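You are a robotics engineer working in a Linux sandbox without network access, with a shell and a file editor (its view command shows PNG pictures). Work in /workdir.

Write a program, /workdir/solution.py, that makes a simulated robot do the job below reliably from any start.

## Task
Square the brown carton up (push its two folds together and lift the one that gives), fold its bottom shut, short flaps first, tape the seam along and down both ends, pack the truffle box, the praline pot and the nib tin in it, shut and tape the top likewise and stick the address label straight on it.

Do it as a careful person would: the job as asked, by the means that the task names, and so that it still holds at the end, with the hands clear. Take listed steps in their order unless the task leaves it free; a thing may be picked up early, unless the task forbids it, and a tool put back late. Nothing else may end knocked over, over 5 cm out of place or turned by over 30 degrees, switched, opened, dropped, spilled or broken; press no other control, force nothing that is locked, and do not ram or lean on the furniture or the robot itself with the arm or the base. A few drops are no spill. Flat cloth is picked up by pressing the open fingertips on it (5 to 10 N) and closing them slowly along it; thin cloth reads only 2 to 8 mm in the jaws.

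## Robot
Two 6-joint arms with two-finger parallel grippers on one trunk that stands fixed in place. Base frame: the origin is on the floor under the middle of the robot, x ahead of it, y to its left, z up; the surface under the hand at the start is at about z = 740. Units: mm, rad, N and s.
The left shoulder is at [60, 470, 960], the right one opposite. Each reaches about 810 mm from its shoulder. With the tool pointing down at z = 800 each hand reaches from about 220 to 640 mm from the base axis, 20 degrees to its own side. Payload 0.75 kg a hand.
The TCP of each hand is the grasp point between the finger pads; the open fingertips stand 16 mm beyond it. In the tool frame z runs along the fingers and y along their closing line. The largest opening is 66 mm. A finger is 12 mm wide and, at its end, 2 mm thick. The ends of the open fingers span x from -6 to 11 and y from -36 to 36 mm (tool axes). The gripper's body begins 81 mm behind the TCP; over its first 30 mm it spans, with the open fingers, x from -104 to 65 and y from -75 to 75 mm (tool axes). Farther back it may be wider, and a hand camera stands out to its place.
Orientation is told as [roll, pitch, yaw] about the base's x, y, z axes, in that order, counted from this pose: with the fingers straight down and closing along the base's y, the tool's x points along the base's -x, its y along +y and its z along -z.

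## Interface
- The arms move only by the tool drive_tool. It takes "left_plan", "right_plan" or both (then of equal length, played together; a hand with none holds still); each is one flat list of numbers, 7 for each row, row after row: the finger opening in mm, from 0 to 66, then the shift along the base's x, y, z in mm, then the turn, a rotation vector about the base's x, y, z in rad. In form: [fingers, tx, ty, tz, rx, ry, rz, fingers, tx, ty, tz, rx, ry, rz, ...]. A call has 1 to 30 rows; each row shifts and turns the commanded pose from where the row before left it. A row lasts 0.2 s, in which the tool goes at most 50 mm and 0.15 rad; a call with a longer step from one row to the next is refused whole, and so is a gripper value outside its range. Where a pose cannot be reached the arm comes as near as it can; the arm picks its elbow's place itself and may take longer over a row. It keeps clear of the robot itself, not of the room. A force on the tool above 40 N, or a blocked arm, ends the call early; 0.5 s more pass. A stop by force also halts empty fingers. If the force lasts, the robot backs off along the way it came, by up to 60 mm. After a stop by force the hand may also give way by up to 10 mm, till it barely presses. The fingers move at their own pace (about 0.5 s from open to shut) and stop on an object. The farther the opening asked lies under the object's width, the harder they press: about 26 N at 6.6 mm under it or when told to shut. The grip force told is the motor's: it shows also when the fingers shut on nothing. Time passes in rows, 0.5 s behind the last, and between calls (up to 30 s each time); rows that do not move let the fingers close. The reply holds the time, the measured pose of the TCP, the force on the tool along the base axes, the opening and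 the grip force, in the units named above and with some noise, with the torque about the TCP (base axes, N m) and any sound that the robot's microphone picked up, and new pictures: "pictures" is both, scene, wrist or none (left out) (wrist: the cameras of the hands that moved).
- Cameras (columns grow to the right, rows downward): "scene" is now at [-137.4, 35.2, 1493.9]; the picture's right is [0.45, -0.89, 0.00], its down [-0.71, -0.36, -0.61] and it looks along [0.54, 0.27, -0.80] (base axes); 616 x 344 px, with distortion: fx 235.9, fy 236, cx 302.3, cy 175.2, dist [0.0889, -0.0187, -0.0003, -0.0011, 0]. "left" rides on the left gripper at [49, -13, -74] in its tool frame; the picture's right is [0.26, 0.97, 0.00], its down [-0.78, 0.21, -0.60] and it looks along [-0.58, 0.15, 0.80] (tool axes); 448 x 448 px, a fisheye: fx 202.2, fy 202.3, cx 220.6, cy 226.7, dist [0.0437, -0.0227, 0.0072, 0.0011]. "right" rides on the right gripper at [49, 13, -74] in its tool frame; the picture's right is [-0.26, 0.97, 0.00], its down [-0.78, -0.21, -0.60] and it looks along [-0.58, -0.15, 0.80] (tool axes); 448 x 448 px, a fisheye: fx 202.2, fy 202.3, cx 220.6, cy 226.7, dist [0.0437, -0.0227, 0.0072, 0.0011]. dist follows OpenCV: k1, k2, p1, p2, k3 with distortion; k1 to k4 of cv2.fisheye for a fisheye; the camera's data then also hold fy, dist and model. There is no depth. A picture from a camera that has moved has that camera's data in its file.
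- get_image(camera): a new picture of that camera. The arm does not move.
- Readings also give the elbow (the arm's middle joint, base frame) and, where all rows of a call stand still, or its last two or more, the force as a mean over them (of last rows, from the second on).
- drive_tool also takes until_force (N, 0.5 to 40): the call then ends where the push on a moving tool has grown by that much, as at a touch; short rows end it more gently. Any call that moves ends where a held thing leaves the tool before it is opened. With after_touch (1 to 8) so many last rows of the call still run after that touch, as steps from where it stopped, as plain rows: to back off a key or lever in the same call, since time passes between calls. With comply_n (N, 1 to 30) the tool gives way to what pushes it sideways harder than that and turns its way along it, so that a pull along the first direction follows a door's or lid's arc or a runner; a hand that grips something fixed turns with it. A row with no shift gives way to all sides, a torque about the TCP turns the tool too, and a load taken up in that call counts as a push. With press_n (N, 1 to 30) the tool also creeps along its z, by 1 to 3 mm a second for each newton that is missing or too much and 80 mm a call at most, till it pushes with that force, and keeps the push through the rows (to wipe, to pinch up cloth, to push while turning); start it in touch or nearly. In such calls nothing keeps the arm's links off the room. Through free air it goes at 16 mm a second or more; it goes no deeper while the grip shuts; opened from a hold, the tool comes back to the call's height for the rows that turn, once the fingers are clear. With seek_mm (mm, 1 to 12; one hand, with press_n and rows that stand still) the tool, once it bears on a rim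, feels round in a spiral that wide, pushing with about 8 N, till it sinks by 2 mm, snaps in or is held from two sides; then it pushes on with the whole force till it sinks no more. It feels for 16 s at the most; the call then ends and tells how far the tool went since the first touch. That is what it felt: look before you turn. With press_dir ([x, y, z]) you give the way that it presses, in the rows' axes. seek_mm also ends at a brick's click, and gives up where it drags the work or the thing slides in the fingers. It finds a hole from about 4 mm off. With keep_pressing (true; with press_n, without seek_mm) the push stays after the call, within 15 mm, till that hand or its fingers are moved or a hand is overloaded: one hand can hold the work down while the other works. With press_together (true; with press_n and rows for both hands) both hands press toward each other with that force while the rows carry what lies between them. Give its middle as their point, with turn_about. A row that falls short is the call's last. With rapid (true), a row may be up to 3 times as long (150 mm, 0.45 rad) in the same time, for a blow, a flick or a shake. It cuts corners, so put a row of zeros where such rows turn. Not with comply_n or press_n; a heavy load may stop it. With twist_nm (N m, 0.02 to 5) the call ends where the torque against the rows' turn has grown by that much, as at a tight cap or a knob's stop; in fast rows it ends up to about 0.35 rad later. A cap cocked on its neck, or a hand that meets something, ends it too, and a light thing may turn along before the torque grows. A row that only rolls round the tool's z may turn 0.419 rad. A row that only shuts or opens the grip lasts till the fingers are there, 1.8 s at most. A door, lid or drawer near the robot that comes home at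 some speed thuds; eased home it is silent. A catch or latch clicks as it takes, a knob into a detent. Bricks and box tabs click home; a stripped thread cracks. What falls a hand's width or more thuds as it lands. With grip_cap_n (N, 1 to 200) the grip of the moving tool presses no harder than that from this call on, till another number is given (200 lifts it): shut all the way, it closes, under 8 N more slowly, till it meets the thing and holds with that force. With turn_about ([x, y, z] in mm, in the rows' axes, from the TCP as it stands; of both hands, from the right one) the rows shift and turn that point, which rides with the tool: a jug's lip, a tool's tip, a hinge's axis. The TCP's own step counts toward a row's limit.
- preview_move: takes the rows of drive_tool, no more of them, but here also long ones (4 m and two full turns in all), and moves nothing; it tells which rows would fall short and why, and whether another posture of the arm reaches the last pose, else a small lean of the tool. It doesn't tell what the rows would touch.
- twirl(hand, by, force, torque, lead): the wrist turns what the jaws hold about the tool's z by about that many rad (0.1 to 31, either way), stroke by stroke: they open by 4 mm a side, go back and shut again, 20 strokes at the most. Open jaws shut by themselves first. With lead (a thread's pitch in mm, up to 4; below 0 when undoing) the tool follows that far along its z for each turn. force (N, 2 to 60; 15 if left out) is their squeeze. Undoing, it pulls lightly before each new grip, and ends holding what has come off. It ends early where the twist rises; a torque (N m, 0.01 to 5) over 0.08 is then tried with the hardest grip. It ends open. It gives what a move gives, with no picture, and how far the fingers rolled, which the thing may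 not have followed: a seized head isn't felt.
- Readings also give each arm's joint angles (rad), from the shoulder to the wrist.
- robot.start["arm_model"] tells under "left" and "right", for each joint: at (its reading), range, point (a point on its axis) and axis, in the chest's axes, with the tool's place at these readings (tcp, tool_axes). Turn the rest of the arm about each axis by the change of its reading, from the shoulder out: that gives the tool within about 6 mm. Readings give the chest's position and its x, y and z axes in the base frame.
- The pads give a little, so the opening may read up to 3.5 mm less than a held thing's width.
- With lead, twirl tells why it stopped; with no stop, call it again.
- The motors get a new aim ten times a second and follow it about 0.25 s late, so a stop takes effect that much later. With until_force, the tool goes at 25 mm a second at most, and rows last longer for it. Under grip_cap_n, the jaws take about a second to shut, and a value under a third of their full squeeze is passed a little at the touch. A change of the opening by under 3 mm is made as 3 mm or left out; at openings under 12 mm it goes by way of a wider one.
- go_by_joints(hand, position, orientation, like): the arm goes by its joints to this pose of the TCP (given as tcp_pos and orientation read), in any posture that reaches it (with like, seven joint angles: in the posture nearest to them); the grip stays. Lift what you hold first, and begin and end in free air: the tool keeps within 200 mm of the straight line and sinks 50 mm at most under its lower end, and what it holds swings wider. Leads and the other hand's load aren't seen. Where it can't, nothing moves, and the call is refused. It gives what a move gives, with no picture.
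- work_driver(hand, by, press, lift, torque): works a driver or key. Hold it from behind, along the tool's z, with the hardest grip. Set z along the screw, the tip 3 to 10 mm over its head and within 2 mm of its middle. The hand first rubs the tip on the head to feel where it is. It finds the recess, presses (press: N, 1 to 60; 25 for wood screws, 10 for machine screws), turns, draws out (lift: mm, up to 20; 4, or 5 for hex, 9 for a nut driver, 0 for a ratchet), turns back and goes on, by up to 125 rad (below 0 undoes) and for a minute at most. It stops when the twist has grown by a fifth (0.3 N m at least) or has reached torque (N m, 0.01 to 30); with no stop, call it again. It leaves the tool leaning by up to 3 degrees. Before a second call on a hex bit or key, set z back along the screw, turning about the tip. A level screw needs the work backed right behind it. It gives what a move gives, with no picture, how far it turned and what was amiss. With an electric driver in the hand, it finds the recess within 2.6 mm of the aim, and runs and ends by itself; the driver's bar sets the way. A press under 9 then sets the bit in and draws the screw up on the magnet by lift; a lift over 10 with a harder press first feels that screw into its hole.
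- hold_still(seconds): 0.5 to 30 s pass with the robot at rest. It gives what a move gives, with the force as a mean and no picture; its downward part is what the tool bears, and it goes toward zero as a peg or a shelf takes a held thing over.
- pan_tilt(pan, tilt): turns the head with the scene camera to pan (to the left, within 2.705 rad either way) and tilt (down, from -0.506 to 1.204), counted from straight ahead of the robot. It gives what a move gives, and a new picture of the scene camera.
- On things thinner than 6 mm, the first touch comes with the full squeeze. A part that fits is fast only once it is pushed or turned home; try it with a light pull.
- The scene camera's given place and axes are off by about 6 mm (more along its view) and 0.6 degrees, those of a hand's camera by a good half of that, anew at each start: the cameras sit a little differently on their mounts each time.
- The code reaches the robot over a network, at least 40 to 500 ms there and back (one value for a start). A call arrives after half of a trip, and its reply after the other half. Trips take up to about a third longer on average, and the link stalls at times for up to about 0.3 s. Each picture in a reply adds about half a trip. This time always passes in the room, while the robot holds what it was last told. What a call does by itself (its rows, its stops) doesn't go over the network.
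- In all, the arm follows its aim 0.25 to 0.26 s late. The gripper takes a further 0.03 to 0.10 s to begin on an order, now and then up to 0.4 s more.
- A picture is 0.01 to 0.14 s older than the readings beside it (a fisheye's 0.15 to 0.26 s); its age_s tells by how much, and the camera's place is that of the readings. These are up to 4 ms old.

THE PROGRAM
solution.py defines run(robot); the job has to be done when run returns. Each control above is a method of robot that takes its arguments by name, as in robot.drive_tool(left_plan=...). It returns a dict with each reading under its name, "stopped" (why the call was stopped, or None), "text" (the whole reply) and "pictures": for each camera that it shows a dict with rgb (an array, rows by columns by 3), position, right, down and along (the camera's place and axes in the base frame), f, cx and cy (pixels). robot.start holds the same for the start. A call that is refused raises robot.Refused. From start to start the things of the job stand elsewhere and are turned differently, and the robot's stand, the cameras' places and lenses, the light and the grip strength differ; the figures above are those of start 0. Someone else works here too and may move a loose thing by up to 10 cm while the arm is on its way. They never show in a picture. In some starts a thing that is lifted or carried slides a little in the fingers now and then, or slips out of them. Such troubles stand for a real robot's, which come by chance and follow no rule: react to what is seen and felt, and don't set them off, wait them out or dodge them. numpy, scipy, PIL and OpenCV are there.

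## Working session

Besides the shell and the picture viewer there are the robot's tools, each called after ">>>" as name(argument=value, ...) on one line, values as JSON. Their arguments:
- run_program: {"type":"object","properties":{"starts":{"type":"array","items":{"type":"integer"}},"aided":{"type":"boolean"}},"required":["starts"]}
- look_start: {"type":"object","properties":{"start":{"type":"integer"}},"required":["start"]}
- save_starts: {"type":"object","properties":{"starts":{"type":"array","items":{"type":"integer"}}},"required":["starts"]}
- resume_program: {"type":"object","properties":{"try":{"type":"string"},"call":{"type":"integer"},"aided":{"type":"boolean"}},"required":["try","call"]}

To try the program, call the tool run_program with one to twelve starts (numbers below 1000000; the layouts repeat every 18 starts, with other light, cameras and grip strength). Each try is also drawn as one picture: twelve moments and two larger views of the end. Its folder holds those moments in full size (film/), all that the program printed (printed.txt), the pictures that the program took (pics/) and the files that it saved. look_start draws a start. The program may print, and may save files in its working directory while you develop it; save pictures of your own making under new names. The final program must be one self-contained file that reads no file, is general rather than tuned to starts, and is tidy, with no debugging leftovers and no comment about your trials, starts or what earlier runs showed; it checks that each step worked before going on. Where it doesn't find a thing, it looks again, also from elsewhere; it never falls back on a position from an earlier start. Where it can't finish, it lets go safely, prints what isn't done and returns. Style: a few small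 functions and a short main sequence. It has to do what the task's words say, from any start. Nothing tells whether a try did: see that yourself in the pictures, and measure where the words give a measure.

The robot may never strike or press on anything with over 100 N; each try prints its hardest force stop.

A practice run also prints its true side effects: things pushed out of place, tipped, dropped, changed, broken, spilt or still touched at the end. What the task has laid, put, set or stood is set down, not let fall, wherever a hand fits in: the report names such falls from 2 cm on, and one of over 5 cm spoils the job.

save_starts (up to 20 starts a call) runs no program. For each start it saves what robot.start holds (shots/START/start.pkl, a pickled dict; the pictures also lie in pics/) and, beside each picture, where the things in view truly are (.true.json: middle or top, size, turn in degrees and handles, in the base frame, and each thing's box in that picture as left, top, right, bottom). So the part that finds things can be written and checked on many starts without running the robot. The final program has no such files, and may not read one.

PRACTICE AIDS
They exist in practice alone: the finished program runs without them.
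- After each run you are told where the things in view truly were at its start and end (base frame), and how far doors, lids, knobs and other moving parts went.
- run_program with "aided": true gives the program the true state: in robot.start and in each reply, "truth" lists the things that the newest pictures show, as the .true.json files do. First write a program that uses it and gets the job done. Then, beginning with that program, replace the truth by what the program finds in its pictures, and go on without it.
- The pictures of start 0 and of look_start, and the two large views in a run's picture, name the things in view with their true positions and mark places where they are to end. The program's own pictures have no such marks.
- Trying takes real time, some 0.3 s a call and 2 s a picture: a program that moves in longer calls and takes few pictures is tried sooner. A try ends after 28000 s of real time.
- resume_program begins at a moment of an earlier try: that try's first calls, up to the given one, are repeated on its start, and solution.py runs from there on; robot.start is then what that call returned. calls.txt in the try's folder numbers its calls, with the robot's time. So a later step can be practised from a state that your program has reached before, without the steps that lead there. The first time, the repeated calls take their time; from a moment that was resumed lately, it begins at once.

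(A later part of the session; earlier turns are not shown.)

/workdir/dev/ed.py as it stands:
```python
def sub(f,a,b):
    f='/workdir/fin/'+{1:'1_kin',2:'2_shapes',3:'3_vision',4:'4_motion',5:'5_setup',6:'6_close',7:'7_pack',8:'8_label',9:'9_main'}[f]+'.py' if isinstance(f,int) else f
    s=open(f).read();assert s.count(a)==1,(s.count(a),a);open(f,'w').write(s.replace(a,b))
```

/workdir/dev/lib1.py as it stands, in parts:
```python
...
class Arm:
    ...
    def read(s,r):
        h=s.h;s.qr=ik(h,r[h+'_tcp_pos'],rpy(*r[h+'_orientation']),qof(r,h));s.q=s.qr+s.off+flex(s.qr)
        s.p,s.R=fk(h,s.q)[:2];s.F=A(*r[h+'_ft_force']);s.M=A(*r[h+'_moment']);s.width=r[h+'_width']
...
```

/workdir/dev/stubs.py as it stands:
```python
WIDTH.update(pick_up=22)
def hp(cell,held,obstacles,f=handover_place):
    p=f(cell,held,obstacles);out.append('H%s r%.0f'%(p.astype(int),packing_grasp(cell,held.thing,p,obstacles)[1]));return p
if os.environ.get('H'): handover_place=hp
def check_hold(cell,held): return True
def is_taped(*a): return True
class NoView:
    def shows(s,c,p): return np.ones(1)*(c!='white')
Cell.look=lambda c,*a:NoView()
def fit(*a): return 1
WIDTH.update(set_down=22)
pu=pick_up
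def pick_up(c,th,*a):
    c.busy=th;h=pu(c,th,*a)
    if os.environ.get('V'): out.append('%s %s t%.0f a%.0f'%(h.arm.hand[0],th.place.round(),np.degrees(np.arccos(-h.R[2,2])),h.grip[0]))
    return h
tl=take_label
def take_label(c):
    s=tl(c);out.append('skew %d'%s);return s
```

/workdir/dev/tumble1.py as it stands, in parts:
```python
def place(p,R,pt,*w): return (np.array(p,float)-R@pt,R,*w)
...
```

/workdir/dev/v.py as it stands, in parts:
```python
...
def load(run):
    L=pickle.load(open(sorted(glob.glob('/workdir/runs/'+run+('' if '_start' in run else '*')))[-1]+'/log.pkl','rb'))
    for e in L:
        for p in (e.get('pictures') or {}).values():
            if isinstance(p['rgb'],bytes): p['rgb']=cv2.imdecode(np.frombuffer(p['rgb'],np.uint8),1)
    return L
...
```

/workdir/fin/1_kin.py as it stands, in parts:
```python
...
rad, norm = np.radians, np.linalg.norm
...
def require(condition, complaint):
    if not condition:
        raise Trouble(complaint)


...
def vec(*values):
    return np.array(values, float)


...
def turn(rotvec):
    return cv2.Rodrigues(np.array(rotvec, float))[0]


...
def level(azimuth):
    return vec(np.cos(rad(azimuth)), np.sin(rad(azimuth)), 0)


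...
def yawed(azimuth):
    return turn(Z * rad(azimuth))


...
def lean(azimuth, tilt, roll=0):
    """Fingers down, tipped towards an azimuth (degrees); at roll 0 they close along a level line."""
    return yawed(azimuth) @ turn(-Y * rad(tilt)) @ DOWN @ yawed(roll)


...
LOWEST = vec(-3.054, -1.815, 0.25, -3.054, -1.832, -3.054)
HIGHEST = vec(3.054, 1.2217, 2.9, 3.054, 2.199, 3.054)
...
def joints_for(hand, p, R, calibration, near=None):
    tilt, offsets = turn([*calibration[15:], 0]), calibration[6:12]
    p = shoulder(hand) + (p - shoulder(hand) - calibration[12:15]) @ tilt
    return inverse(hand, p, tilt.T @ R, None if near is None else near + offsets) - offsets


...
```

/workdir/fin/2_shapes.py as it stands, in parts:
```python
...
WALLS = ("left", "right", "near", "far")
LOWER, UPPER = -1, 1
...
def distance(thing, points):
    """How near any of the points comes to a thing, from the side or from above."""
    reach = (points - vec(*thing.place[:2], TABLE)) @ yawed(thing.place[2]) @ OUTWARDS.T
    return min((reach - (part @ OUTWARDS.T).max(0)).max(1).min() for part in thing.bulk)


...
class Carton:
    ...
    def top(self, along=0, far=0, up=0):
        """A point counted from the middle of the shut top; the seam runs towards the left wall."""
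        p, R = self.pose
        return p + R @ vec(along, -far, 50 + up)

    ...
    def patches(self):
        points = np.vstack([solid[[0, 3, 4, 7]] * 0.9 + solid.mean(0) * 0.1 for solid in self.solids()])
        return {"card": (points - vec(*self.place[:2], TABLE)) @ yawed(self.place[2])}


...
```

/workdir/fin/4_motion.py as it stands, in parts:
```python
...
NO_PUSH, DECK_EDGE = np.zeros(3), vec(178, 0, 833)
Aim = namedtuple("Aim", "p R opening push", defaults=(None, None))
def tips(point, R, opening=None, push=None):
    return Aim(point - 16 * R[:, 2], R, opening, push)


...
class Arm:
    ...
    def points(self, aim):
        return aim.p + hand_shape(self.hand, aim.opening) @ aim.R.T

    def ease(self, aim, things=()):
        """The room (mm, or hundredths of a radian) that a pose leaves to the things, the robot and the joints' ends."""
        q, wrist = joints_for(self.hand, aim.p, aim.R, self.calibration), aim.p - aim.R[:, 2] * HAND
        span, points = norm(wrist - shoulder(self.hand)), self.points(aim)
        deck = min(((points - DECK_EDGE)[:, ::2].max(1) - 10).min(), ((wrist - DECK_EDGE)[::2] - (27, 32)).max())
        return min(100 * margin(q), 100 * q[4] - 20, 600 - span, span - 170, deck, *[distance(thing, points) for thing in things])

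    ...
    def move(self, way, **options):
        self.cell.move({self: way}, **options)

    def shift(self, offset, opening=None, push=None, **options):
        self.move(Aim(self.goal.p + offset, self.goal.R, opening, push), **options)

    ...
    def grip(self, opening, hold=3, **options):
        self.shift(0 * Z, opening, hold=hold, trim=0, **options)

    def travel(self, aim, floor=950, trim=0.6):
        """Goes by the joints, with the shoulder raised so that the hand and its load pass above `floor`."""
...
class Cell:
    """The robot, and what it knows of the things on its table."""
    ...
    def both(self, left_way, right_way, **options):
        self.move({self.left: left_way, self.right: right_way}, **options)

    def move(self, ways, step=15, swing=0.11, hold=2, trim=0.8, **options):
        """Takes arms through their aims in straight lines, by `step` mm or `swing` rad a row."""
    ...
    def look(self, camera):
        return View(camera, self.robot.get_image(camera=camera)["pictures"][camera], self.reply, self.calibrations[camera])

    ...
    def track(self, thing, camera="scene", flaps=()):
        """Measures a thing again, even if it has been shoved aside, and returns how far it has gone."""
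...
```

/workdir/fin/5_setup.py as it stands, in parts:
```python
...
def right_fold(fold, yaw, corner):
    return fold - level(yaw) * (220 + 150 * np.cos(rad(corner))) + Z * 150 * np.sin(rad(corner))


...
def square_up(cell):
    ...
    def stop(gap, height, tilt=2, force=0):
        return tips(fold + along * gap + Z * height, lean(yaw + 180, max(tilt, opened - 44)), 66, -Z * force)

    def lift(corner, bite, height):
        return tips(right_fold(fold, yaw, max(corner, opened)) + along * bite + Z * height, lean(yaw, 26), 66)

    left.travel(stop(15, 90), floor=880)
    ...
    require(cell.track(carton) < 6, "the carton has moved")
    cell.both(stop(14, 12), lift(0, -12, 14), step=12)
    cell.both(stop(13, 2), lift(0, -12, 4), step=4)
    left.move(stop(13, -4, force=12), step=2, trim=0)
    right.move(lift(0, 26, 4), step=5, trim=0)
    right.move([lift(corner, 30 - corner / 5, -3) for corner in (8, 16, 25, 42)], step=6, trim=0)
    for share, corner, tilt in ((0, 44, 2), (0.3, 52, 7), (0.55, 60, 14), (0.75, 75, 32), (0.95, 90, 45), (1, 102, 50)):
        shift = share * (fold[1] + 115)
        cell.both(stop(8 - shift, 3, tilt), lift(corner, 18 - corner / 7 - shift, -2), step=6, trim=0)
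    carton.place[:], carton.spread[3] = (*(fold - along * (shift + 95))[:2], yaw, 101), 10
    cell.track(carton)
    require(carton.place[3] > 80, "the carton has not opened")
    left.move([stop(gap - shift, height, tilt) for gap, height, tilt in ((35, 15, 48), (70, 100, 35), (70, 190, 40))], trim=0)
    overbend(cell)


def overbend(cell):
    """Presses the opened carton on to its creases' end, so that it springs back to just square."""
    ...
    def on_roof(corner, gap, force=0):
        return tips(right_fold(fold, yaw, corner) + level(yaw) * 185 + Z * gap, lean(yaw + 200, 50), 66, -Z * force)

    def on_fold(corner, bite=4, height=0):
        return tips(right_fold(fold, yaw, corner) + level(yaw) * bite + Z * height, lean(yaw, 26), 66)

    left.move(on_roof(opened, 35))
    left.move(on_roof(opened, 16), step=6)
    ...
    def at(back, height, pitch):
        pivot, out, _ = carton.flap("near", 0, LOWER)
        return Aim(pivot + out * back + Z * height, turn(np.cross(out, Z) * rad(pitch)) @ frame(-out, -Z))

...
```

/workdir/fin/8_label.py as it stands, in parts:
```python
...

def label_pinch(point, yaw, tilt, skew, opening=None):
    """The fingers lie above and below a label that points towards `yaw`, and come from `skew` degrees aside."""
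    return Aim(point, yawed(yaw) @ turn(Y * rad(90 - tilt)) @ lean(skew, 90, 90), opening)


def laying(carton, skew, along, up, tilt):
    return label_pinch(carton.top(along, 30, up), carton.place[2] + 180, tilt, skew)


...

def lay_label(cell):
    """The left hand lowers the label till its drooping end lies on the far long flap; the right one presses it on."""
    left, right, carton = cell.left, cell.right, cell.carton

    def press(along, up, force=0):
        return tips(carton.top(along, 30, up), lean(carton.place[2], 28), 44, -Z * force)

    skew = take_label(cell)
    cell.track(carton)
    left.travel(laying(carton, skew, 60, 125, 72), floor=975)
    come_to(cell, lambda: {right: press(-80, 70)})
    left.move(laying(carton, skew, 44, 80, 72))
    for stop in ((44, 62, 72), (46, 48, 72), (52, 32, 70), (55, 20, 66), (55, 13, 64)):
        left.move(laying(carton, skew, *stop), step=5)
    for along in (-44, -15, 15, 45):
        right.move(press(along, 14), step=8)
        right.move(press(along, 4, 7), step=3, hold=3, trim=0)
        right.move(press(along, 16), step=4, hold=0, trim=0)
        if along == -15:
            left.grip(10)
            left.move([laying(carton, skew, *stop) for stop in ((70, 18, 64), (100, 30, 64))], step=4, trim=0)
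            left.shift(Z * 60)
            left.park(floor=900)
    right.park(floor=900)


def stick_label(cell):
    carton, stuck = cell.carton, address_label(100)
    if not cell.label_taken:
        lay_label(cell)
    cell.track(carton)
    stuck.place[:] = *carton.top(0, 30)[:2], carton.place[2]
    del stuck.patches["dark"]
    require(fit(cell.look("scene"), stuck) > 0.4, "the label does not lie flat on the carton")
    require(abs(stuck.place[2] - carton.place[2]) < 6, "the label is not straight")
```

```bash
cd /workdir && for d in runs/085_* runs/087_*; do echo $d; grep -B3 -A6 -m1 "overbend<square_up" $d/log.txt | sed -n '1,2p;6,7p' | cut -c1-140; done
```

```text
runs/085_start32
100 square_up<go L[387,-91,758] e[7,4,1] F[-2,5,6] w65.9 R[410,-312,907] e[8,-7,4] F[-3,-5,3] w65.9 
  101 fit s carton [398,-208,92,98] q 99 err [-3.8 -4.2 -0.1 -1.7] z822
105 overbend<square_up L[392,-112,914] e[1,-1,4] F[1,-1,8] w65.9 
106 overbend<square_up L[386,-26,863] e[-2,1,-5] F[4,-5,-2] w65.9 R[402,-229,867] e[4,1,2] F[-5,-3,0] w65.9 
runs/085_start33
90 square_up<go L[420,-90,757] e[8,5,0] F[1,3,4] w66.0 R[420,-315,908] e[9,-8,5] F[-3,-5,4] w66.0 
  91 fit s carton [417,-208,85,99] q 95 err [ 3.1 -3.8 -0.5 -1.4] z822
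95 overbend<square_up L[421,-110,913] e[0,0,4] F[-2,3,8] w66.0 
96 overbend<square_up L[425,-27,864] e[-4,0,-4] F[6,-6,0] w66.0 R[422,-229,869] e[6,1,4] F[-2,-2,1] w66.0 
runs/085_start34
93 square_up<go L[397,-89,757] e[10,6,0] F[0,3,2] w65.9 R[395,-315,907] e[7,-8,4] F[-6,-6,3] w65.9 
  94 fit s carton [393,-210,86,98] q 95 err [-3.1 -3.1 -0.7 -1.7] z822
98 overbend<square_up L[396,-113,913] e[0,0,3] F[2,-1,8] w65.9 
99 overbend<square_up L[399,-29,865] e[-3,-2,-2] F[4,-4,0] w65.9 R[394,-230,867] e[2,1,3] F[-5,-3,1] w65.9 
runs/085_start37
92 square_up<go L[439,-86,756] e[12,8,-1] F[-2,6,5] w65.8 R[422,-312,907] e[7,-5,4] F[-7,-4,5] w66.1 
  93 fit s carton [441,-204,87,98] q 93 err [ 1.1 -0.  -0.3 -0.8] z822
97 overbend<square_up L[442,-108,912] e[-1,0,2] F[-2,2,8] w66.1 
98 overbend<square_up L[444,-21,861] e[-3,1,-6] F[6,-5,0] w66.1 R[444,-225,866] e[4,0,2] F[-6,-3,1] w66.1 
runs/085_start41
102 square_up<go L[401,-91,758] e[8,4,0] F[-2,8,7] w65.8 R[418,-316,908] e[9,-10,5] F[-4,-6,4] w66.0 
  103 fit s carton [407,-209,90,98] q 95 err [ 7.  -0.7 -0.7 -1.2] z822
107 overbend<square_up L[402,-113,914] e[0,-1,4] F[-3,3,9] w66.0 
108 overbend<square_up L[399,-28,865] e[-3,-1,-3] F[4,-4,0] w66.0 R[411,-230,867] e[3,0,3] F[-5,-3,1] w66.0 
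runs/085_start49
110 square_up<go L[419,-86,756] e[11,6,-1] F[2,3,3] w65.9 R[375,-306,908] e[8,-5,5] F[-5,-4,4] w65.9 
  111 fit s carton [393,-199,75,98] q 97 err [ 2.9 -0.8 -0.4 -2.2] z822
115 overbend<square_up L[414,-103,906] e[0,1,-3] F[-4,4,4] w65.9 
116 overbend<square_up L[439,-18,860] e[2,3,-8] F[8,-6,1] w65.9 R[394,-221,870] e[6,-2,6] F[-7,-7,7] w65.9 
runs/087_start36
92 square_up<go L[398,-90,757] e[8,4,-1] F[1,3,3] w65.9 R[401,-317,908] e[7,-9,4] F[-3,-7,5] w65.9 
  93 fit s carton [397,-211,88,98] q 88 err [ 3.6 -9.5 -0.8 -1.5] z822
97 overbend<square_up L[396,-116,913] e[-1,-1,3] F[2,-2,9] w65.9 
98 overbend<square_up L[400,-28,864] e[-1,0,-3] F[4,-4,1] w65.9 R[400,-231,868] e[3,1,3] F[-3,-2,1] w65.9 
runs/087_start38
92 square_up<go L[421,-86,758] e[11,8,1] F[-2,7,7] w66.0 R[423,-312,908] e[7,-5,5] F[-7,-5,6] w66.0 
  93 fit s carton [427,-204,90,99] q 92 err [ 0.1 -1.  -0.4 -0.5] z822
97 overbend<square_up L[423,-106,910] e[1,0,1] F[-1,2,5] w66.0 
98 overbend<square_up L[421,-22,863] e[-1,0,-4] F[4,-5,0] w66.0 R[433,-227,868] e[5,-1,3] F[-5,-5,5] w66.0 
runs/087_start39
96 square_up<go L[403,-88,756] e[9,7,-1] F[1,3,2] w66.0 R[417,-313,907] e[8,-7,4] F[-3,-4,4] w66.0 
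  97 fit s carton [421,-204,95,96] q 100 err [-1.3  2.5  0.6 -2. ] z822
101 overbend<square_up L[409,-108,903] e[-1,3,-8] F[0,1,3] w66.0 
102 overbend<square_up L[399,-18,858] e[-3,2,-9] F[5,-6,-4] w66.0 R[428,-222,867] e[5,0,2] F[-5,-3,2] w66.0 
runs/087_start40
102 square_up<go L[395,-87,757] e[12,7,0] F[-2,7,3] w65.9 R[381,-314,909] e[8,-7,6] F[-6,-7,9] w65.6 
  103 fit s carton [390,-207,85,97] q 89 err [ 3.9  2.4  0.4 -1.5] z822
107 overbend<square_up L[393,-112,912] e[-1,-1,2] F[2,-1,7] w65.9 
108 overbend<square_up L[402,-23,863] e[0,2,-5] F[6,-7,-2] w65.9 R[395,-230,867] e[7,-3,3] F[-4,-4,3] w65.9 
runs/087_start42
94 square_up<go L[384,-90,758] e[7,5,1] F[1,6,5] w66.1 R[401,-316,909] e[10,-10,6] F[-5,-8,7] w66.1 
  95 fit s carton [394,-206,92,98] q 90 err [ 4.3  1.6 -0.1 -1. ] z822
99 overbend<square_up L[386,-111,911] e[-1,-1,1] F[-2,3,5] w66.1 
100 overbend<square_up L[384,-22,864] e[-1,2,-3] F[2,-2,-2] w66.1 R[399,-226,867] e[5,1,3] F[-4,-3,4] w66.1 
runs/087_start43
93 square_up<go L[400,-87,757] e[13,8,0] F[0,4,3] w66.0 R[389,-313,907] e[8,-6,4] F[-6,-6,4] w66.0 
  94 fit s carton [406,-204,89,97] q 95 err [ 1.4 -1.1  0.8 -1.2] z823
98 overbend<square_up L[404,-108,913] e[1,0,3] F[-2,3,8] w66.0 
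99 overbend<square_up L[402,-23,865] e[-3,-2,-3] F[4,-4,1] w66.0 R[411,-224,866] e[5,1,2] F[-5,-2,2] w66.0 
runs/087_start45
99 square_up<go L[414,-89,757] e[11,5,0] F[0,2,2] w65.9 R[408,-313,907] e[8,-5,4] F[-5,-5,7] w65.9 
  100 fit s carton [410,-207,84,99] q 95 err [ 4.4 -0.4 -0.3 -1.1] z822
104 overbend<square_up L[416,-108,907] e[0,1,-3] F[-1,2,5] w65.9 
105 overbend<square_up L[423,-27,861] e[-2,0,-7] F[6,-6,-1] w65.9 R[412,-230,867] e[4,0,3] F[-6,-5,4] w65.9 
runs/087_start51
91 square_up<go L[421,-89,757] e[9,5,0] F[1,4,3] w65.9 R[418,-315,909] e[10,-8,5] F[-4,-6,6] w65.9 
  92 fit s carton [416,-207,85,98] q 98 err [ 3.5 -4.2  0.  -2.2] z822
96 overbend<square_up L[420,-111,912] e[0,-1,2] F[2,-1,7] w65.9 
97 overbend<square_up L[427,-23,862] e[-1,1,-5] F[2,-4,0] w65.9 R[421,-227,869] e[7,1,4] F[-5,-4,5] w65.9 
```

```bash
cd /workdir && cat dev/ed.py && python3 - <<'E'
exec(open('dev/ed.py').read())
sub(5,'''        return tips(fold + along * gap + Z * height, lean(yaw + 180, max(tilt, opened - 44)), 66, -Z * force)

    def lift(corner, bite, height):
        return tips(right_fold(fold, yaw, max(corner, opened)) + along * bite + Z * height, lean(yaw, 26), 66)
''','''        tilts = np.arange(np.clip(opened - 44, tilt, 50), 51, 2)
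        aims = [tips(fold + along * gap + Z * height, lean(yaw + 180, more), 66, -Z * force) for more in tilts]
        return max(aims, key=lambda aim: min(0, left.ease(aim)))

    def lift(corner, bite, height):
        return tips(right_fold(fold, yaw, max(corner, opened)) + along * bite + Z * height, lean(yaw, 26), 66)
''')
sub(5,'''        cell.both(stop(8 - shift, 3, tilt), lift(corner, 18 - corner / 7 - shift, -2), step=6, trim=0)
    carton.place[:], carton.spread[3] = (*(fold - along * (shift + 95))[:2], yaw, 101), 10
    cell.track(carton)
    require(carton.place[3] > 80, "the carton has not opened")
    left.move([stop(gap - shift, height, tilt) for gap, height, tilt in ((35, 15, 48), (70, 100, 35), (70, 190, 40))], trim=0)
    overbend(cell)
''','''        cell.both(stop(8 - shift, 1.5, tilt), lift(corner, 18 - corner / 7 - shift, -2), step=6, trim=0)
    right.shift(0 * Z, push=-Z * 4, trim=0)  # keeps the carton's base from sliding away once the stop is gone
    left.move([stop(gap - shift, height, tilt) for gap, height, tilt in ((35, 15, 48), (70, 100, 35), (70, 190, 40))], trim=0)
    carton.place[:], carton.spread[3] = (*(fold - along * (shift + 95))[:2], yaw, 101), 10
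    cell.track(carton)
    require(carton.place[3] > 88, "the carton has not opened")
    overbend(cell)
''')
sub(5,'''level(yaw) * bite + Z * height, lean(yaw, 26), 66)

    left.move(on_roof(opened, 35))''','''level(yaw) * bite + Z * height, lean(yaw, 26), 66, NO_PUSH)

    left.move(on_roof(opened, 35))''')
E
cat dev/dry2.py | head -70; cat /tmp/d.sh; grep -n -A30 "step 12" runs/087_start40/log.txt | cut -c1-150 | head -40
```

```text
def sub(f,a,b):
    f='/workdir/fin/'+{1:'1_kin',2:'2_shapes',3:'3_vision',4:'4_motion',5:'5_setup',6:'6_close',7:'7_pack',8:'8_label',9:'9_main'}[f]+'.py' if isinstance(f,int) else f
    s=open(f).read();assert s.count(a)==1,(s.count(a),a);open(f,'w').write(s.replace(a,b))
# dry2.py [layouts] : runs the final modules against an ideal robot; prints the tightest margins per step. env OFF=seed for joint offsets
exec(open('/workdir/dev/v.py').read())
import traceback,warnings;warnings.simplefilter('ignore')
LAY=pickle.load(open('/workdir/dev/layouts.pkl','rb'));START=pickle.load(open('/workdir/shots/0/start.pkl','rb'))
def setq(c,a,q):
    p,R=forward(a.hand,q);c.reply[a.hand+'_tcp_pos']=p;c.reply[a.hand+'_orientation']=Rotation.from_matrix(R@DOWN.T).as_euler('xyz');c.reply[a.hand+'_joint angles']=np.insert(q,2,0)
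def tag():
    f=sys._getframe(2)
    while f.f_code.co_name in('play','move','both','shift','grip','travel','park','roll','carry','come_to','push_long_flaps','hold_down'): f=f.f_back
    return '%s:%d'%(f.f_code.co_name,f.f_lineno)
def limb(a,q):
    P=chain(a.hand,q+a.calibration[6:12])[0];return np.linspace(P[2],P[4],7)
def note(k,v,t):
    if v<W.get(k,(1e9,))[0]: W[k]=(v,t)
def play(c,tracks,hold,trim,**o):
    t=tag();N[0]+=1+len(next(iter(tracks.values())))//30;N[1]+=len(next(iter(tracks.values())))+hold+2.5
    for i in range(len(next(iter(tracks.values())))):
        for a,tr in tracks.items():
            q,w,push=tr[i];h=a.hand[0].upper();note(h+'jump',-abs(q-a.aim).max()*100+25,t);a.row(q,w,push,a.bias);p,R=a.goal[:2];wr=p-R[:,2]*200;sp=norm(wr-shoulder(a.hand))
            note(h+'lim',100*margin(q),t+'q%d'%(1+np.argmin(np.minimum(q-LOWEST,HIGHEST-q))));note(h+'q5',100*q[4]-10,t);note(h+'reach',min(603-sp,sp-160),t);note(h+'deck',max(wr[0]-205,wr[2]-860),t)
            H=a.points(Aim(p,R,w))
            for th in c.others:
                if not(th is getattr(c,'busy',0) and step not in(turn_over,fold_top)) and not(th is c.label and step is stick_label): note(h+th.name.split()[-1],distance(th,H),t)
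            if step in(pack_next,stick_label) and 'set_down' not in t and 'lay_label' not in t: note(h+'carton',distance(c.carton,H),t)
        if i%2==0:
            A,B=[a.points(a.goal._replace(opening=a.opening)) for a in c.arms];LA,LB=[limb(a,a.aim) for a in c.arms];d=lambda u,v:norm(u[:,None]-v,axis=2).min()
            note('arms',min(d(A,B)-15,d(A,LB)-40,d(LA,B)-40,d(LA,LB)-70),t)
    for a in tracks: setq(c,a,a.aim);c.reply[a.hand+'_width']=a.opening if a.opening>0 else WIDTH.get(t.split(':')[0],3)
EDGE=[269,271,321,286,234,329,241,281,274,231,229,294,281,239,274,234,284,274]
WIDTH={};SKIP=set()
d0=drag_into_place
def drag_into_place(c): d0(c);c.dragged=c.carton.place[:3].copy()
Cell.play=play;Cell.track=lambda c,*a,**k:0;Cell.wait=lambda *a:0;Cell.look=lambda c,*a:[0]*len(a)
def find(c,th,*a): th.place[:3]=[v for n,v in LAY[k].items() if n.endswith(th.name.split()[-1])][0]
Cell.find=find
class Fake:
    Refused=ZeroDivisionError
    def __getattr__(s,n): return lambda **k:0
if os.path.exists('/workdir/dev/stubs.py'): exec(open('/workdir/dev/stubs.py').read())
for k in [int(x) for x in sys.argv[1:]] or range(18):
    f=Fake();f.start=dict(START);c=Cell(f);out=[];N=[0,0]
    if os.environ.get('OFF'):
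        for a in c.arms: a.calibration[6:12]=np.random.default_rng([k,int(os.environ['OFF']),HANDS[a.hand]+1]).normal(size=6)*ARM_SPREAD[6:12]
    for i,(name,step) in enumerate(STEPS):
        if step is calibrate:
            c.edge=EDGE[k]+float(os.environ.get('E',5))
            for th in c.others: c.find(th)
            continue
        if os.environ.get('SKIP') and 1<i<int(os.environ['SKIP']):
            if i>6 and c.goods: c.goods.pop()
            if i>9: c.carton.fold(WALLS,90)
            c.carton.place[:]=391,-164,124,90;c.carton.standing=True
            for w in WALLS: c.carton.flaps[w,LOWER][0]=90
            continue
        if i>int(os.environ.get('L',99)): break
        W={}
        try: step(c)
        except Exception: out.append(traceback.format_exc()[-400:]);break
        if step is square_up and os.environ.get('V'): out.append(str(c.dragged))
        if i>=int(os.environ.get('F',0)): out+=['%s=%.0f(%s)'%(n,v,t) for n,(v,t) in W.items() if v<float(os.environ.get('M',8))]
    print(k,*out,'| calls %d t %.0f'%(N[0],N[1]*.2) if os.environ.get('V') else '')
cd /workdir; (timeout 280 python3 dev/dry2.py 0 2 5 9 > /tmp/a & OFF=1 timeout 280 python3 dev/dry2.py 1 4 11 15 >/tmp/b; wait); cat /tmp/a /tmp/b | sed -E 's/[LR]jump=[-0-9]*\([a-z_:0-9]*\)//g' | cut -c1-330
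602:== step 12 sticking the label on call 598 cpu 52
603-  599 fit s address label [592,42,26] q 100 err [ 0.9  6.2 -0.1] z815
604-600 travel<take_label L[493,25,845] e[0,-6,3] F[-3,3,3] w24.0 
605-  601 fit s address label [595,42,26] q 84 err [ 3.9  5.7 -0.2] z815
606-  602 fit l address label [590,41,25] q 41 err [-0.7  4.6 -0.8] z815
607-603 take_label<lay_label L[513,22,817] e[-2,-2,0] F[-6,7,8] w24.0 
608-604 take_label<lay_label L[541,16,818] e[1,-2,1] F[-6,7,6] w24.0 
609-605 take_label<lay_label L[542,15,824] e[2,-3,7] F[-6,4,9] w0.3 
610-606 take_label<lay_label L[461,-17,859] e[2,4,-8] F[5,-9,-6] w0.3 
611-607 take_label<lay_label L[460,-17,922] e[1,4,-5] F[3,-7,-4] w0.3 
612-  609 fit s carton [405,-174,120,87] q 93 err [ 1.7  4.2  0.3 -0.8] z790
613-    ~~~~~~~~~~~~~~^^^^^^^^^^^^^^^^^^^^^^^^^^^^^^^^^^^^^^^^^^^^^^^^^^^^^^^^^^^^^^^^^^^^^^^^^
614-  File "solution.py", line 713, in play
615-    require(min(margin(q) for q, *_ in track) > 0, f"the {arm.hand} arm cannot reach its aim")
616-    ~~~~~~~^^^^^^^^^^^^^^^^^^^^^^^^^^^^^^^^^^^^^^^^^^^^^^^^^^^^^^^^^^^^^^^^^^^^^^^^^^^^^^^^^^^
617-  File "solution.py", line 25, in require
618-    raise Trouble(complaint)
619-<run_path>.Trouble: the left arm cannot reach its aim
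620-
621-610 manages<stand_back R[318,-430,1069] e[1,-1,2] F[4,0,3] w65.9 
622-611 travel<park R[321,-430,1055] e[1,0,-5] F[-4,0,-5] w65.9 
623-612 manages<stand_back L[460,-16,921] e[0,1,-1] F[1,-1,-4] w30.2 
624-613 travel<park L[317,433,1069] e[-3,3,9] F[6,-1,3] w30.2 
625-  614 fit s carton [405,-174,120,87] q 92 err [ 1.8  4.3  0.1 -1. ] z790
626-  614 fit s carton [404,-174,120,87] q 62 err [ 1.2  4.7  0.1 -0.5] z790
627-  614 fit s carton [404,-174,120,87] q 68 err [ 1.3  4.5  0.2 -0.8] z790
628-  614 fit s carton [404,-174,120,87] q 70 err [ 1.2  4.7  0.1 -0.6] z790
629-  614 fit s carton [404,-174,120,87] q 87 err [ 1.4  4.7 -0.  -0.6] z790
630-  614 fit s carton [405,-174,120,87] q 93 err [ 1.8  4.4  0.1 -0.9] z790
631:== step 12 sticking the label on call 614 cpu 58
632-  615 fit s carton [405,-174,120,87] q 93 err [ 1.8  4.3  0.1 -0.9] z790
633-  616 fit s address label [431,-159,120] q 0 err [ 136.6 -572.1   30.1] z1015
634-         ~~~~^^^^^^
635-  File "solution.py", line 1541, in stick_label
636-    require(fit(cell.look("scene"), stuck) > 0.4, "the label does not lie flat on the carton")
637-    ~~~~~~~^^^^^^^^^^^^^^^^^^^^^^^^^^^^^^^^^^^^^^^^^^^^^^^^^^^^^^^^^^^^^^^^^^^^^^^^^^^^^^^^^^^
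638-  File "solution.py", line 25, in require
639-    raise Trouble(complaint)
640-<run_path>.Trouble: the label does not lie flat on the carton
641-
```

```bash
cd /workdir && cat > /tmp/t.py <<'E'
exec(open('/workdir/dev/v.py').read())
import pickle,glob
n,blob=pickle.load(open('runs/087_start40/state12.pkl','rb'));d=pickle.loads(blob)
START=pickle.load(open('/workdir/shots/0/start.pkl','rb'))
class F: start=dict(START)
c=Cell(F());c.left.calibration=d['cal']['left'];print(np.round(d['cal']['left'][6:12],3))
ca=c.carton;ca.standing=True
for w in WALLS: ca.flaps[w,LOWER][0]=90;ca.flaps[w,UPPER][0]=90
L=c.left
for place in [(405,-174,120,87),(392,-168,125,90)]:
  ca.place[:]=place;print(place)
  for skew in (-45,-40,-35,-30,-20,0,15,30):
    o=[]
    for stop in ((60,125,72),(44,80,72),(55,13,64),(100,30,64),(100,90,64)):
        a=laying(ca,skew,*stop);q=joints_for('left',a.p,a.R,L.calibration);o.append('%4.0f q%d'%(L.ease(a),1+np.argmin(np.minimum(q-LOWEST,HIGHEST-q))))
    print(skew,*o,np.round(q,2))
LAY=pickle.load(open('/workdir/dev/layouts.pkl','rb'))
for k in range(18):
    lb=c.label;lb.place[:]=[v for n,v in LAY[k].items() if n.endswith('label')][0]
    def pinch(skew, back, up=0, away=0):
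        point = lb.at(vec(-55 - away, 0, 77 + up) - level(skew) * back)
        return label_pinch(point, lb.place[2], 72, skew, 24 * (away == 0))
    print(k,np.round(lb.place),[int(min(99,*[L.ease(a,[ca]) for a in (pinch(s,0),pinch(s,50),pinch(s,0,50,90))])) for s in range(-45,31,5)])
E
python3 /tmp/t.py
```

```text
[ 0.02  0.   -0.   -0.07 -0.01 -0.05]
(405, -174, 120, 87)
-45   -3 q6  -13 q6   -0 q6    1 q6  -13 q6 [0.74 0.8  1.22 1.53 1.06 3.18]
-40   -9 q6   -5 q6  -11 q6    6 q6   -9 q6 [0.76 0.75 1.31 1.56 0.95 3.14]
-35   -3 q6    2 q6   -4 q6   12 q6   -5 q6 [0.78 0.7  1.38 1.6  0.84 3.1 ]
-30    3 q6    9 q6    2 q6   19 q6   -1 q6 [0.8  0.66 1.45 1.65 0.73 3.06]
-20   18 q6   28 q6   19 q6   35 q6   11 q6 [0.86 0.59 1.55 1.79 0.51 2.95]
0   -8 q4  -10 q4   -9 q4  -10 q4   -5 q4 [1.01 0.54 1.63 3.1  0.15 1.73]
15   19 q2   22 q2   19 q2   24 q2   18 q2 [ 1.12  0.56  1.59 -1.8   0.38  0.42]
30   50 q2   37 q2   29 q2   34 q2   51 q2 [ 1.22  0.65  1.46 -1.53  0.71  0.2 ]
(392, -168, 125, 90)
-45   -1 q6    4 q6   -1 q6   14 q6   -2 q6 [0.78 0.7  1.42 1.65 0.94 3.07]
-40    5 q6   11 q6    5 q6   20 q6    2 q6 [0.8  0.65 1.49 1.7  0.83 3.03]
-35   11 q6   18 q6   11 q6   26 q6    7 q6 [0.83 0.61 1.55 1.76 0.73 2.99]
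-30   18 q6   27 q6   19 q6   35 q6   12 q6 [0.86 0.58 1.59 1.83 0.62 2.93]
-20   23 q6   26 q2   23 q2   28 q2   21 q6 [0.93 0.53 1.66 2.06 0.41 2.75]
0    6 q4   12 q4    7 q2   15 q4    2 q4 [ 1.08  0.5   1.69 -2.39  0.22  1.02]
15   32 q2   34 q2   30 q2   35 q2   31 q2 [ 1.19  0.55  1.61 -1.67  0.51  0.37]
30   49 q2   37 q2   29 q2   33 q2   55 q2 [ 1.28  0.66  1.45 -1.45  0.83  0.2 ]
0 [615. 200.   0.] [27, 10, -5, -6, 6, 24, 42, 48, 46, 45, 42, 40, 36, 33, 28, 24]
1 [615. 200.   0.] [27, 10, -5, -6, 6, 24, 42, 48, 46, 45, 42, 40, 36, 33, 28, 24]
2 [616. 263. -32.] [28, 33, 37, 40, 44, 46, 49, 51, 43, 26, 8, -8, 0, 18, 36, 50]
3 [641. 169.  29.] [35, 34, 33, 31, 29, 26, 23, 18, 13, 6, -1, -15, -27, -41, -62, -83]
4 [591.  36.  26.] [4, 0, -3, -9, -15, -20, -20, -21, -27, -29, -49, -71, -92, -113, -133, -153]
5 [680. 173.  36.] [25, 24, 22, 19, 15, 11, 5, -2, -16, -27, -32, -54, -75, -96, -117, -137]
6 [569.  57.  23.] [7, 0, 0, -1, -2, -3, -8, -9, -11, -13, -27, -28, -49, -70, -91, -111]
7 [638. 195. -16.] [34, 37, 40, 42, 32, 14, -3, -15, 17, 36, 45, 44, 42, 39, 36, 33]
8 [634. 168.   9.] [-14, -11, 11, 29, 41, 40, 39, 37, 35, 32, 28, 24, 19, 13, 6, -3]
9 [477. 260.   4.] [-6, -7, -10, 0, 4, 0, 3, 4, 6, 7, 6, 4, 5, 6, 4, 12]
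10 [565. 150.   0.] [0, 0, -13, 12, 29, 47, 49, 48, 47, 44, 42, 39, 35, 24, 9, 8]
11 [615. 150.   0.] [12, -4, -3, 3, 22, 40, 43, 42, 40, 38, 35, 32, 28, 23, 18, 12]
12 [615. 200.   0.] [27, 10, -5, -6, 6, 24, 42, 48, 46, 45, 42, 40, 36, 33, 28, 24]
13 [620. 119. -15.] [33, 36, 34, 17, 0, -7, 9, 29, 42, 41, 39, 37, 34, 30, 26, 22]
14 [637. 104.  20.] [30, 30, 29, 28, 25, 18, 17, 14, 9, 2, -8, -27, -27, -47, -68, -89]
15 [565. 150.   0.] [0, 0, -13, 12, 29, 47, 49, 48, 47, 44, 42, 39, 35, 24, 9, 8]
16 [615. 200.   0.] [27, 10, -5, -6, 6, 24, 42, 48, 46, 45, 42, 40, 36, 33, 28, 24]
17 [615. 200.   0.] [27, 10, -5, -6, 6, 24, 42, 48, 46, 45, 42, 40, 36, 33, 28, 24]
```

```bash
cd /workdir && grep -n "push=-Z \* 4" fin/5_setup.py | cut -c1-80 && cat > /tmp/t.py <<'E'
exec(open('/workdir/dev/v.py').read())
import pickle,glob
n,blob=pickle.load(open('runs/087_start40/state12.pkl','rb'));d=pickle.loads(blob)
START=pickle.load(open('/workdir/shots/0/start.pkl','rb'))
class F: start=dict(START)
c=Cell(F());c.left.calibration=d['cal']['left']
ca=c.carton;ca.standing=True
for w in WALLS: ca.flaps[w,LOWER][0]=90;ca.flaps[w,UPPER][0]=90
L=c.left
def flip(a,r): return a._replace(R=a.R@yawed(r))
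ca.place[:]=(405,-174,120,87)
S=range(-45,31,5)
print('skews',list(S))
for r in (0,180):
    print('lay',r,[int(min(99,*[L.ease(flip(laying(ca,s,*st),r)) for st in ((60,125,72),(44,80,72),(55,13,64),(100,30,64),(100,90,64))])) for s in S])
    print(' clear',[int(distance(ca,L.points(flip(laying(ca,s,55,13,64),r)._replace(opening=0))[32:])) for s in S])
LAY=pickle.load(open('/workdir/dev/layouts.pkl','rb'))
for k in (0,3,4,5,6,9,14):
    lb=c.label;lb.place[:]=[v for n,v in LAY[k].items() if n.endswith('label')][0]
    def pinch(skew, back, up=0, away=0):
        point = lb.at(vec(-55 - away, 0, 77 + up) - level(skew) * back)
        return label_pinch(point, lb.place[2], 72, skew, 24 * (away == 0))
    for r in (0,180):
        print(k,r,[int(min(99,*[L.ease(flip(a,r),[ca]) for a in (pinch(s,0),pinch(s,50),pinch(s,0,50,90))])) for s in S])
print('low',[[int(L.points(flip(pinch(s,0),r))[:,2].min()-740) for s in S] for r in (0,180)])
E
python3 /tmp/t.py
```

```text
119:    right.shift(0 * Z, push=-Z * 4, trim=0)  # keeps the carton's base from 
skews [-45, -40, -35, -30, -25, -20, -15, -10, -5, 0, 5, 10, 15, 20, 25, 30]
lay 0 [-12, -10, -4, 0, 4, 10, 19, 9, 0, -10, -1, 7, 17, 28, 32, 28]
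 clear [18, 16, 12, 8, 7, 8, 10, 11, 13, 15, 16, 17, 14, 10, 6, 2]
lay 180 [10, 17, 23, 28, 32, 30, 20, 9, 0, -10, -1, 7, 17, 23, 16, 11]
 clear [19, 16, 12, 8, 7, 10, 14, 17, 20, 22, 20, 17, 14, 10, 6, 2]
0 0 [27, 10, -5, -6, 6, 24, 42, 48, 46, 45, 42, 40, 36, 33, 28, 24]
0 180 [27, 10, -5, -6, 6, 24, 42, 48, 46, 45, 42, 40, 36, 33, 28, 24]
3 0 [35, 34, 33, 31, 29, 26, 23, 18, 13, 6, -1, -15, -27, -41, -62, -83]
3 180 [35, 34, 33, 31, 29, 26, 23, 18, 13, 6, -1, -15, -27, -41, -62, -83]
4 0 [0, 0, 0, -1, -6, -7, -13, -20, -27, -34, -49, -71, -92, -113, -133, -153]
4 180 [17, 17, 11, 5, 0, -7, -13, -20, -27, -34, -49, -71, -92, -113, -133, -153]
5 0 [25, 24, 22, 19, 15, 11, 5, -2, -16, -27, -32, -54, -75, -96, -117, -137]
5 180 [25, 24, 22, 19, 15, 11, 5, -2, -16, -27, -32, -54, -75, -96, -117, -137]
6 0 [24, 12, 0, -1, -2, -3, -5, -9, -11, -13, -27, -28, -49, -70, -91, -111]
6 180 [21, 20, 20, 19, 16, 5, 2, 3, 3, -6, -27, -28, -49, -70, -91, -111]
9 0 [-6, -7, -10, 0, 4, 0, 3, 4, 6, 7, 6, 4, 5, 6, 4, 12]
9 180 [-6, -7, -10, 0, 4, 0, 3, 4, 6, 7, 6, 4, 5, 6, 4, 12]
14 0 [30, 30, 29, 28, 25, 20, 3, 2, 5, 2, -8, -27, -27, -47, -68, -89]
14 180 [30, 30, 29, 28, 25, 23, 19, 14, 9, 2, -8, -27, -27, -47, -68, -89]
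low [[15, 17, 19, 21, 22, 23, 25, 26, 27, 27, 27, 26, 25, 23, 22, 21], [15, 17, 19, 21, 22, 23, 25, 26, 27, 27, 27, 26, 25, 23, 22, 21]]
```

```bash
cd /workdir && python3 - <<'E'
exec(open('dev/ed.py').read())
s=open('fin/8_label.py').read()
a=s.index('def label_pinch');b=s.index('def stick_label')
new='''Pinch = namedtuple("Pinch", "skew roll")


def on_label(pinch, point, yaw, tilt, opening=None):
    """The fingers lie above and below a label that points towards `yaw`, and come from `pinch.skew` degrees aside."""
    return Aim(point, yawed(yaw) @ turn(Y * rad(90 - tilt)) @ lean(pinch.skew, 90, pinch.roll), opening)


def laying(carton, pinch, along, up, tilt):
    return on_label(pinch, carton.top(along, 30, up), carton.place[2] + 180, tilt)


def take_label(cell):
    """Pinches the label where it overhangs its feeder and draws it off. Returns the pinch."""
    left, label, carton = cell.left, cell.label, cell.carton

    def taking(pinch, back, up=0, away=0):
        point = label.at(vec(-55 - away, 0, 77 + up) - level(pinch.skew) * back)
        return on_label(pinch, point, label.place[2], 72, 24 * (away == 0))

    def room(pinch):
        return min(10, *[left.ease(taking(pinch, *stop), [carton]) for stop in ((0,), (50,), (0, 50, 90))],
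                   *[left.ease(laying(carton, pinch, *stop)) for stop in ((60, 125, 72), (55, 13, 64), (100, 90, 64))])

    cell.track(carton)
    cell.track(label)
    pinch = max([Pinch(skew, roll) for skew in sorted(range(-45, 31, 5), key=abs) for roll in (90, -90)], key=room)
    left.travel(taking(pinch, 50, 25), floor=880)
    require(cell.track(label) < 15, "the label has moved")
    fit(cell.look("left"), label)
    left.move(taking(pinch, 26), step=10)
    left.move(taking(pinch, 0), step=5)
    left.grip(0, grip_cap_n=200)
    left.move([taking(pinch, 0, up, away) for up, away in ((4, 15), (12, 45), (50, 90))], step=5, trim=0)
    left.shift(Z * 60, step=10)
    require(cell.look("scene").shows("white", label.at(label.patches["white"])) < 0.5, "the label is still on its feeder")
    cell.label_taken = True
    return pinch


'''
rest=s[s.index('def lay_label'):b].replace('skew','pinch')
open('fin/8_label.py','w').write(s[:a]+new+rest+s[b:])
E
grep -n "label" dev/stubs.py | cut -c1-160; (SKIP=12 timeout 280 python3 dev/dry2.py > /tmp/a & L=2 timeout 280 python3 dev/dry2.py >/tmp/b; wait); cat /tmp/a /tmp/b | sed -E 's/[LR]jump=[-0-9]*\([a-z_:0-9]*\)//g' | cut -c1-200
```

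```text
17:tl=take_label
18:def take_label(c):
0 (most recent call last):
  File "/workdir/dev/dry2.py", line 57, in <module>
    try: step(c)
         ~~~~^^^
  File "/workdir/fin/8_label.py", line 72, in stick_label
    lay_label(cell)
    ~~~~~~~~~^^^^^^
  File "/workdir/fin/8_label.py", line 50, in lay_label
    pinch = take_label(cell)
  File "<string>", line 19, in take_label
TypeError: not all arguments converted during string formatting
 
1 (most recent call last):
  File "/workdir/dev/dry2.py", line 57, in <module>
    try: step(c)
         ~~~~^^^
  File "/workdir/fin/8_label.py", line 72, in stick_label
    lay_label(cell)
    ~~~~~~~~~^^^^^^
  File "/workdir/fin/8_label.py", line 50, in lay_label
    pinch = take_label(cell)
  File "<string>", line 19, in take_label
TypeError: not all arguments converted during string formatting
 
2 (most recent call last):
  File "/workdir/dev/dry2.py", line 57, in <module>
    try: step(c)
         ~~~~^^^
  File "/workdir/fin/8_label.py", line 72, in stick_label
    lay_label(cell)
    ~~~~~~~~~^^^^^^
  File "/workdir/fin/8_label.py", line 50, in lay_label
    pinch = take_label(cell)
  File "<string>", line 19, in take_label
TypeError: not all arguments converted during string formatting
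 
3 (most recent call last):
  File "/workdir/dev/dry2.py", line 57, in <module>
    try: step(c)
         ~~~~^^^
  File "/workdir/fin/8_label.py", line 72, in stick_label
    lay_label(cell)
    ~~~~~~~~~^^^^^^
  File "/workdir/fin/8_label.py", line 50, in lay_label
    pinch = take_label(cell)
  File "<string>", line 19, in take_label
TypeError: not all arguments converted during string formatting
 
4 (most recent call last):
  File "/workdir/dev/dry2.py", line 57, in <module>
    try: step(c)
         ~~~~^^^
  File "/workdir/fin/8_label.py", line 72, in stick_label
    lay_label(cell)
    ~~~~~~~~~^^^^^^
  File "/workdir/fin/8_label.py", line 50, in lay_label
    pinch = take_label(cell)
  File "<string>", line 19, in take_label
TypeError: not all arguments converted during string formatting
 
5 (most recent call last):
  File "/workdir/dev/dry2.py", line 57, in <module>
    try: step(c)
         ~~~~^^^
  File "/workdir/fin/8_label.py", line 72, in stick_label
    lay_label(cell)
    ~~~~~~~~~^^^^^^
  File "/workdir/fin/8_label.py", line 50, in lay_label
    pinch = take_label(cell)
  File "<string>", line 19, in take_label
TypeError: not all arguments converted during string formatting
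 
6 (most recent call last):
  File "/workdir/dev/dry2.py", line 57, in <module>
    try: step(c)
         ~~~~^^^
  File "/workdir/fin/8_label.py", line 72, in stick_label
    lay_label(cell)
    ~~~~~~~~~^^^^^^
  File "/workdir/fin/8_label.py", line 50, in lay_label
    pinch = take_label(cell)
  File "<string>", line 19, in take_label
TypeError: not all arguments converted during string formatting
 
7 (most recent call last):
  File "/workdir/dev/dry2.py", line 57, in <module>
    try: step(c)
         ~~~~^^^
  File "/workdir/fin/8_label.py", line 72, in stick_label
    lay_label(cell)
    ~~~~~~~~~^^^^^^
  File "/workdir/fin/8_label.py", line 50, in lay_label
    pinch = take_label(cell)
  File "<string>", line 19, in take_label
TypeError: not all arguments converted during string formatting
 
8 (most recent call last):
  File "/workdir/dev/dry2.py", line 57, in <module>
    try: step(c)
         ~~~~^^^
  File "/workdir/fin/8_label.py", line 72, in stick_label
    lay_label(cell)
    ~~~~~~~~~^^^^^^
  File "/workdir/fin/8_label.py", line 50, in lay_label
    pinch = take_label(cell)
  File "<string>", line 19, in take_label
TypeError: not all arguments converted during string formatting
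 
9 (most recent call last):
  File "/workdir/dev/dry2.py", line 57, in <module>
    try: step(c)
         ~~~~^^^
  File "/workdir/fin/8_label.py", line 72, in stick_label
    lay_label(cell)
    ~~~~~~~~~^^^^^^
  File "/workdir/fin/8_label.py", line 50, in lay_label
    pinch = take_label(cell)
  File "<string>", line 19, in take_label
TypeError: not all arguments converted during string formatting
 
10 (most recent call last):
  File "/workdir/dev/dry2.py", line 57, in <module>
    try: step(c)
         ~~~~^^^
  File "/workdir/fin/8_label.py", line 72, in stick_label
    lay_label(cell)
    ~~~~~~~~~^^^^^^
  File "/workdir/fin/8_label.py", line 50, in lay_label
    pinch = take_label(cell)
  File "<string>", line 19, in take_label
TypeError: not all arguments converted during string formatting
 
11 (most recent call last):
  File "/workdir/dev/dry2.py", line 57, in <module>
    try: step(c)
         ~~~~^^^
  File "/workdir/fin/8_label.py", line 72, in stick_label
    lay_label(cell)
    ~~~~~~~~~^^^^^^
  File "/workdir/fin/8_label.py", line 50, in lay_label
    pinch = take_label(cell)
  File "<string>", line 19, in take_label
TypeError: not all arguments converted during string formatting
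 
12 (most recent call last):
  File "/workdir/dev/dry2.py", line 57, in <module>
    try: step(c)
         ~~~~^^^
  File "/workdir/fin/8_label.py", line 72, in stick_label
    lay_label(cell)
    ~~~~~~~~~^^^^^^
  File "/workdir/fin/8_label.py", line 50, in lay_label
    pinch = take_label(cell)
  File "<string>", line 19, in take_label
TypeError: not all arguments converted during string formatting
 
13 (most recent call last):
  File "/workdir/dev/dry2.py", line 57, in <module>
    try: step(c)
         ~~~~^^^
  File "/workdir/fin/8_label.py", line 72, in stick_label
    lay_label(cell)
    ~~~~~~~~~^^^^^^
  File "/workdir/fin/8_label.py", line 50, in lay_label
    pinch = take_label(cell)
  File "<string>", line 19, in take_label
TypeError: not all arguments converted during string formatting
 
14 (most recent call last):
  File "/workdir/dev/dry2.py", line 57, in <module>
    try: step(c)
         ~~~~^^^
  File "/workdir/fin/8_label.py", line 72, in stick_label
    lay_label(cell)
    ~~~~~~~~~^^^^^^
  File "/workdir/fin/8_label.py", line 50, in lay_label
    pinch = take_label(cell)
  File "<string>", line 19, in take_label
TypeError: not all arguments converted during string formatting
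 
15 (most recent call last):
  File "/workdir/dev/dry2.py", line 57, in <module>
    try: step(c)
         ~~~~^^^
  File "/workdir/fin/8_label.py", line 72, in stick_label
    lay_label(cell)
    ~~~~~~~~~^^^^^^
  File "/workdir/fin/8_label.py", line 50, in lay_label
    pinch = take_label(cell)
  File "<string>", line 19, in take_label
TypeError: not all arguments converted during string formatting
 
16 (most recent call last):
  File "/workdir/dev/dry2.py", line 57, in <module>
    try: step(c)
         ~~~~^^^
  File "/workdir/fin/8_label.py", line 72, in stick_label
    lay_label(cell)
    ~~~~~~~~~^^^^^^
  File "/workdir/fin/8_label.py", line 50, in lay_label
    pinch = take_label(cell)
  File "<string>", line 19, in take_label
TypeError: not all arguments converted during string formatting
 
17 (most recent call last):
  File "/workdir/dev/dry2.py", line 57, in <module>
    try: step(c)
         ~~~~^^^
  File "/workdir/fin/8_label.py", line 72, in stick_label
    lay_label(cell)
    ~~~~~~~~~^^^^^^
  File "/workdir/fin/8_label.py", line 50, in lay_label
    pinch = take_label(cell)
  File "<string>", line 19, in take_label
TypeError: not all arguments converted during string formatting
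 
0 
1 
2 
3 
4 
5 Lq5=7(overbend:142) 
6 
7 Lq5=5(overbend:142) 
8  Lq5=3(overbend:142) 
9 
10  Lq5=-6(overbend:142) 
11 
12 
13 
14  Lq5=3(overbend:142) 
15 
16 
17 
```

```bash
cd /workdir && sed -n 19p dev/stubs.py; sed -n 138,145p fin/5_setup.py | cut -c1-150; sed -i '19s/%d/%s/; 19s/%\([a-z]\+\))/%(tuple(\1),))/' dev/stubs.py; sed -n 19p dev/stubs.py; V=1 L=2 python3 dev/dry2.py 5 7 8 10 14 0 | cut -c1-200
```

```text
    s=tl(c);out.append('skew %d'%s);return s
    left.move(on_roof(opened, 35))
    left.move(on_roof(opened, 16), step=6)
    left.move(on_roof(opened, 7, 3), step=3, trim=0)
    corners = (108, 116, 124, 130, 135)
    cell.both([on_roof(corner, 7, 4) for corner in corners], [on_fold(corner, 0) for corner in corners], step=6, trim=0)
    cell.wait(8)
    left.move(on_roof(130, 50), step=10, trim=0)
    left.park()
    s=tl(c);out.append('skew %s'%(tuple(s),));return s
5 [ 400. -180.   94.] Lq5=7(overbend:142) | calls 31 t 87
7 [ 390. -150.   94.] Lq5=5(overbend:142) | calls 31 t 86
8 [ 380. -180.   94.] Ljump=7(overbend:138) Lq5=3(overbend:142) | calls 31 t 88
10 [ 380. -180.   98.] Ljump=-1(overbend:144) Lq5=-6(overbend:142) | calls 31 t 89
14 [ 380. -210.   94.] Ljump=7(overbend:138) Lq5=3(overbend:142) | calls 32 t 90
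0 [ 380. -180.   90.] | calls 31 t 85
```

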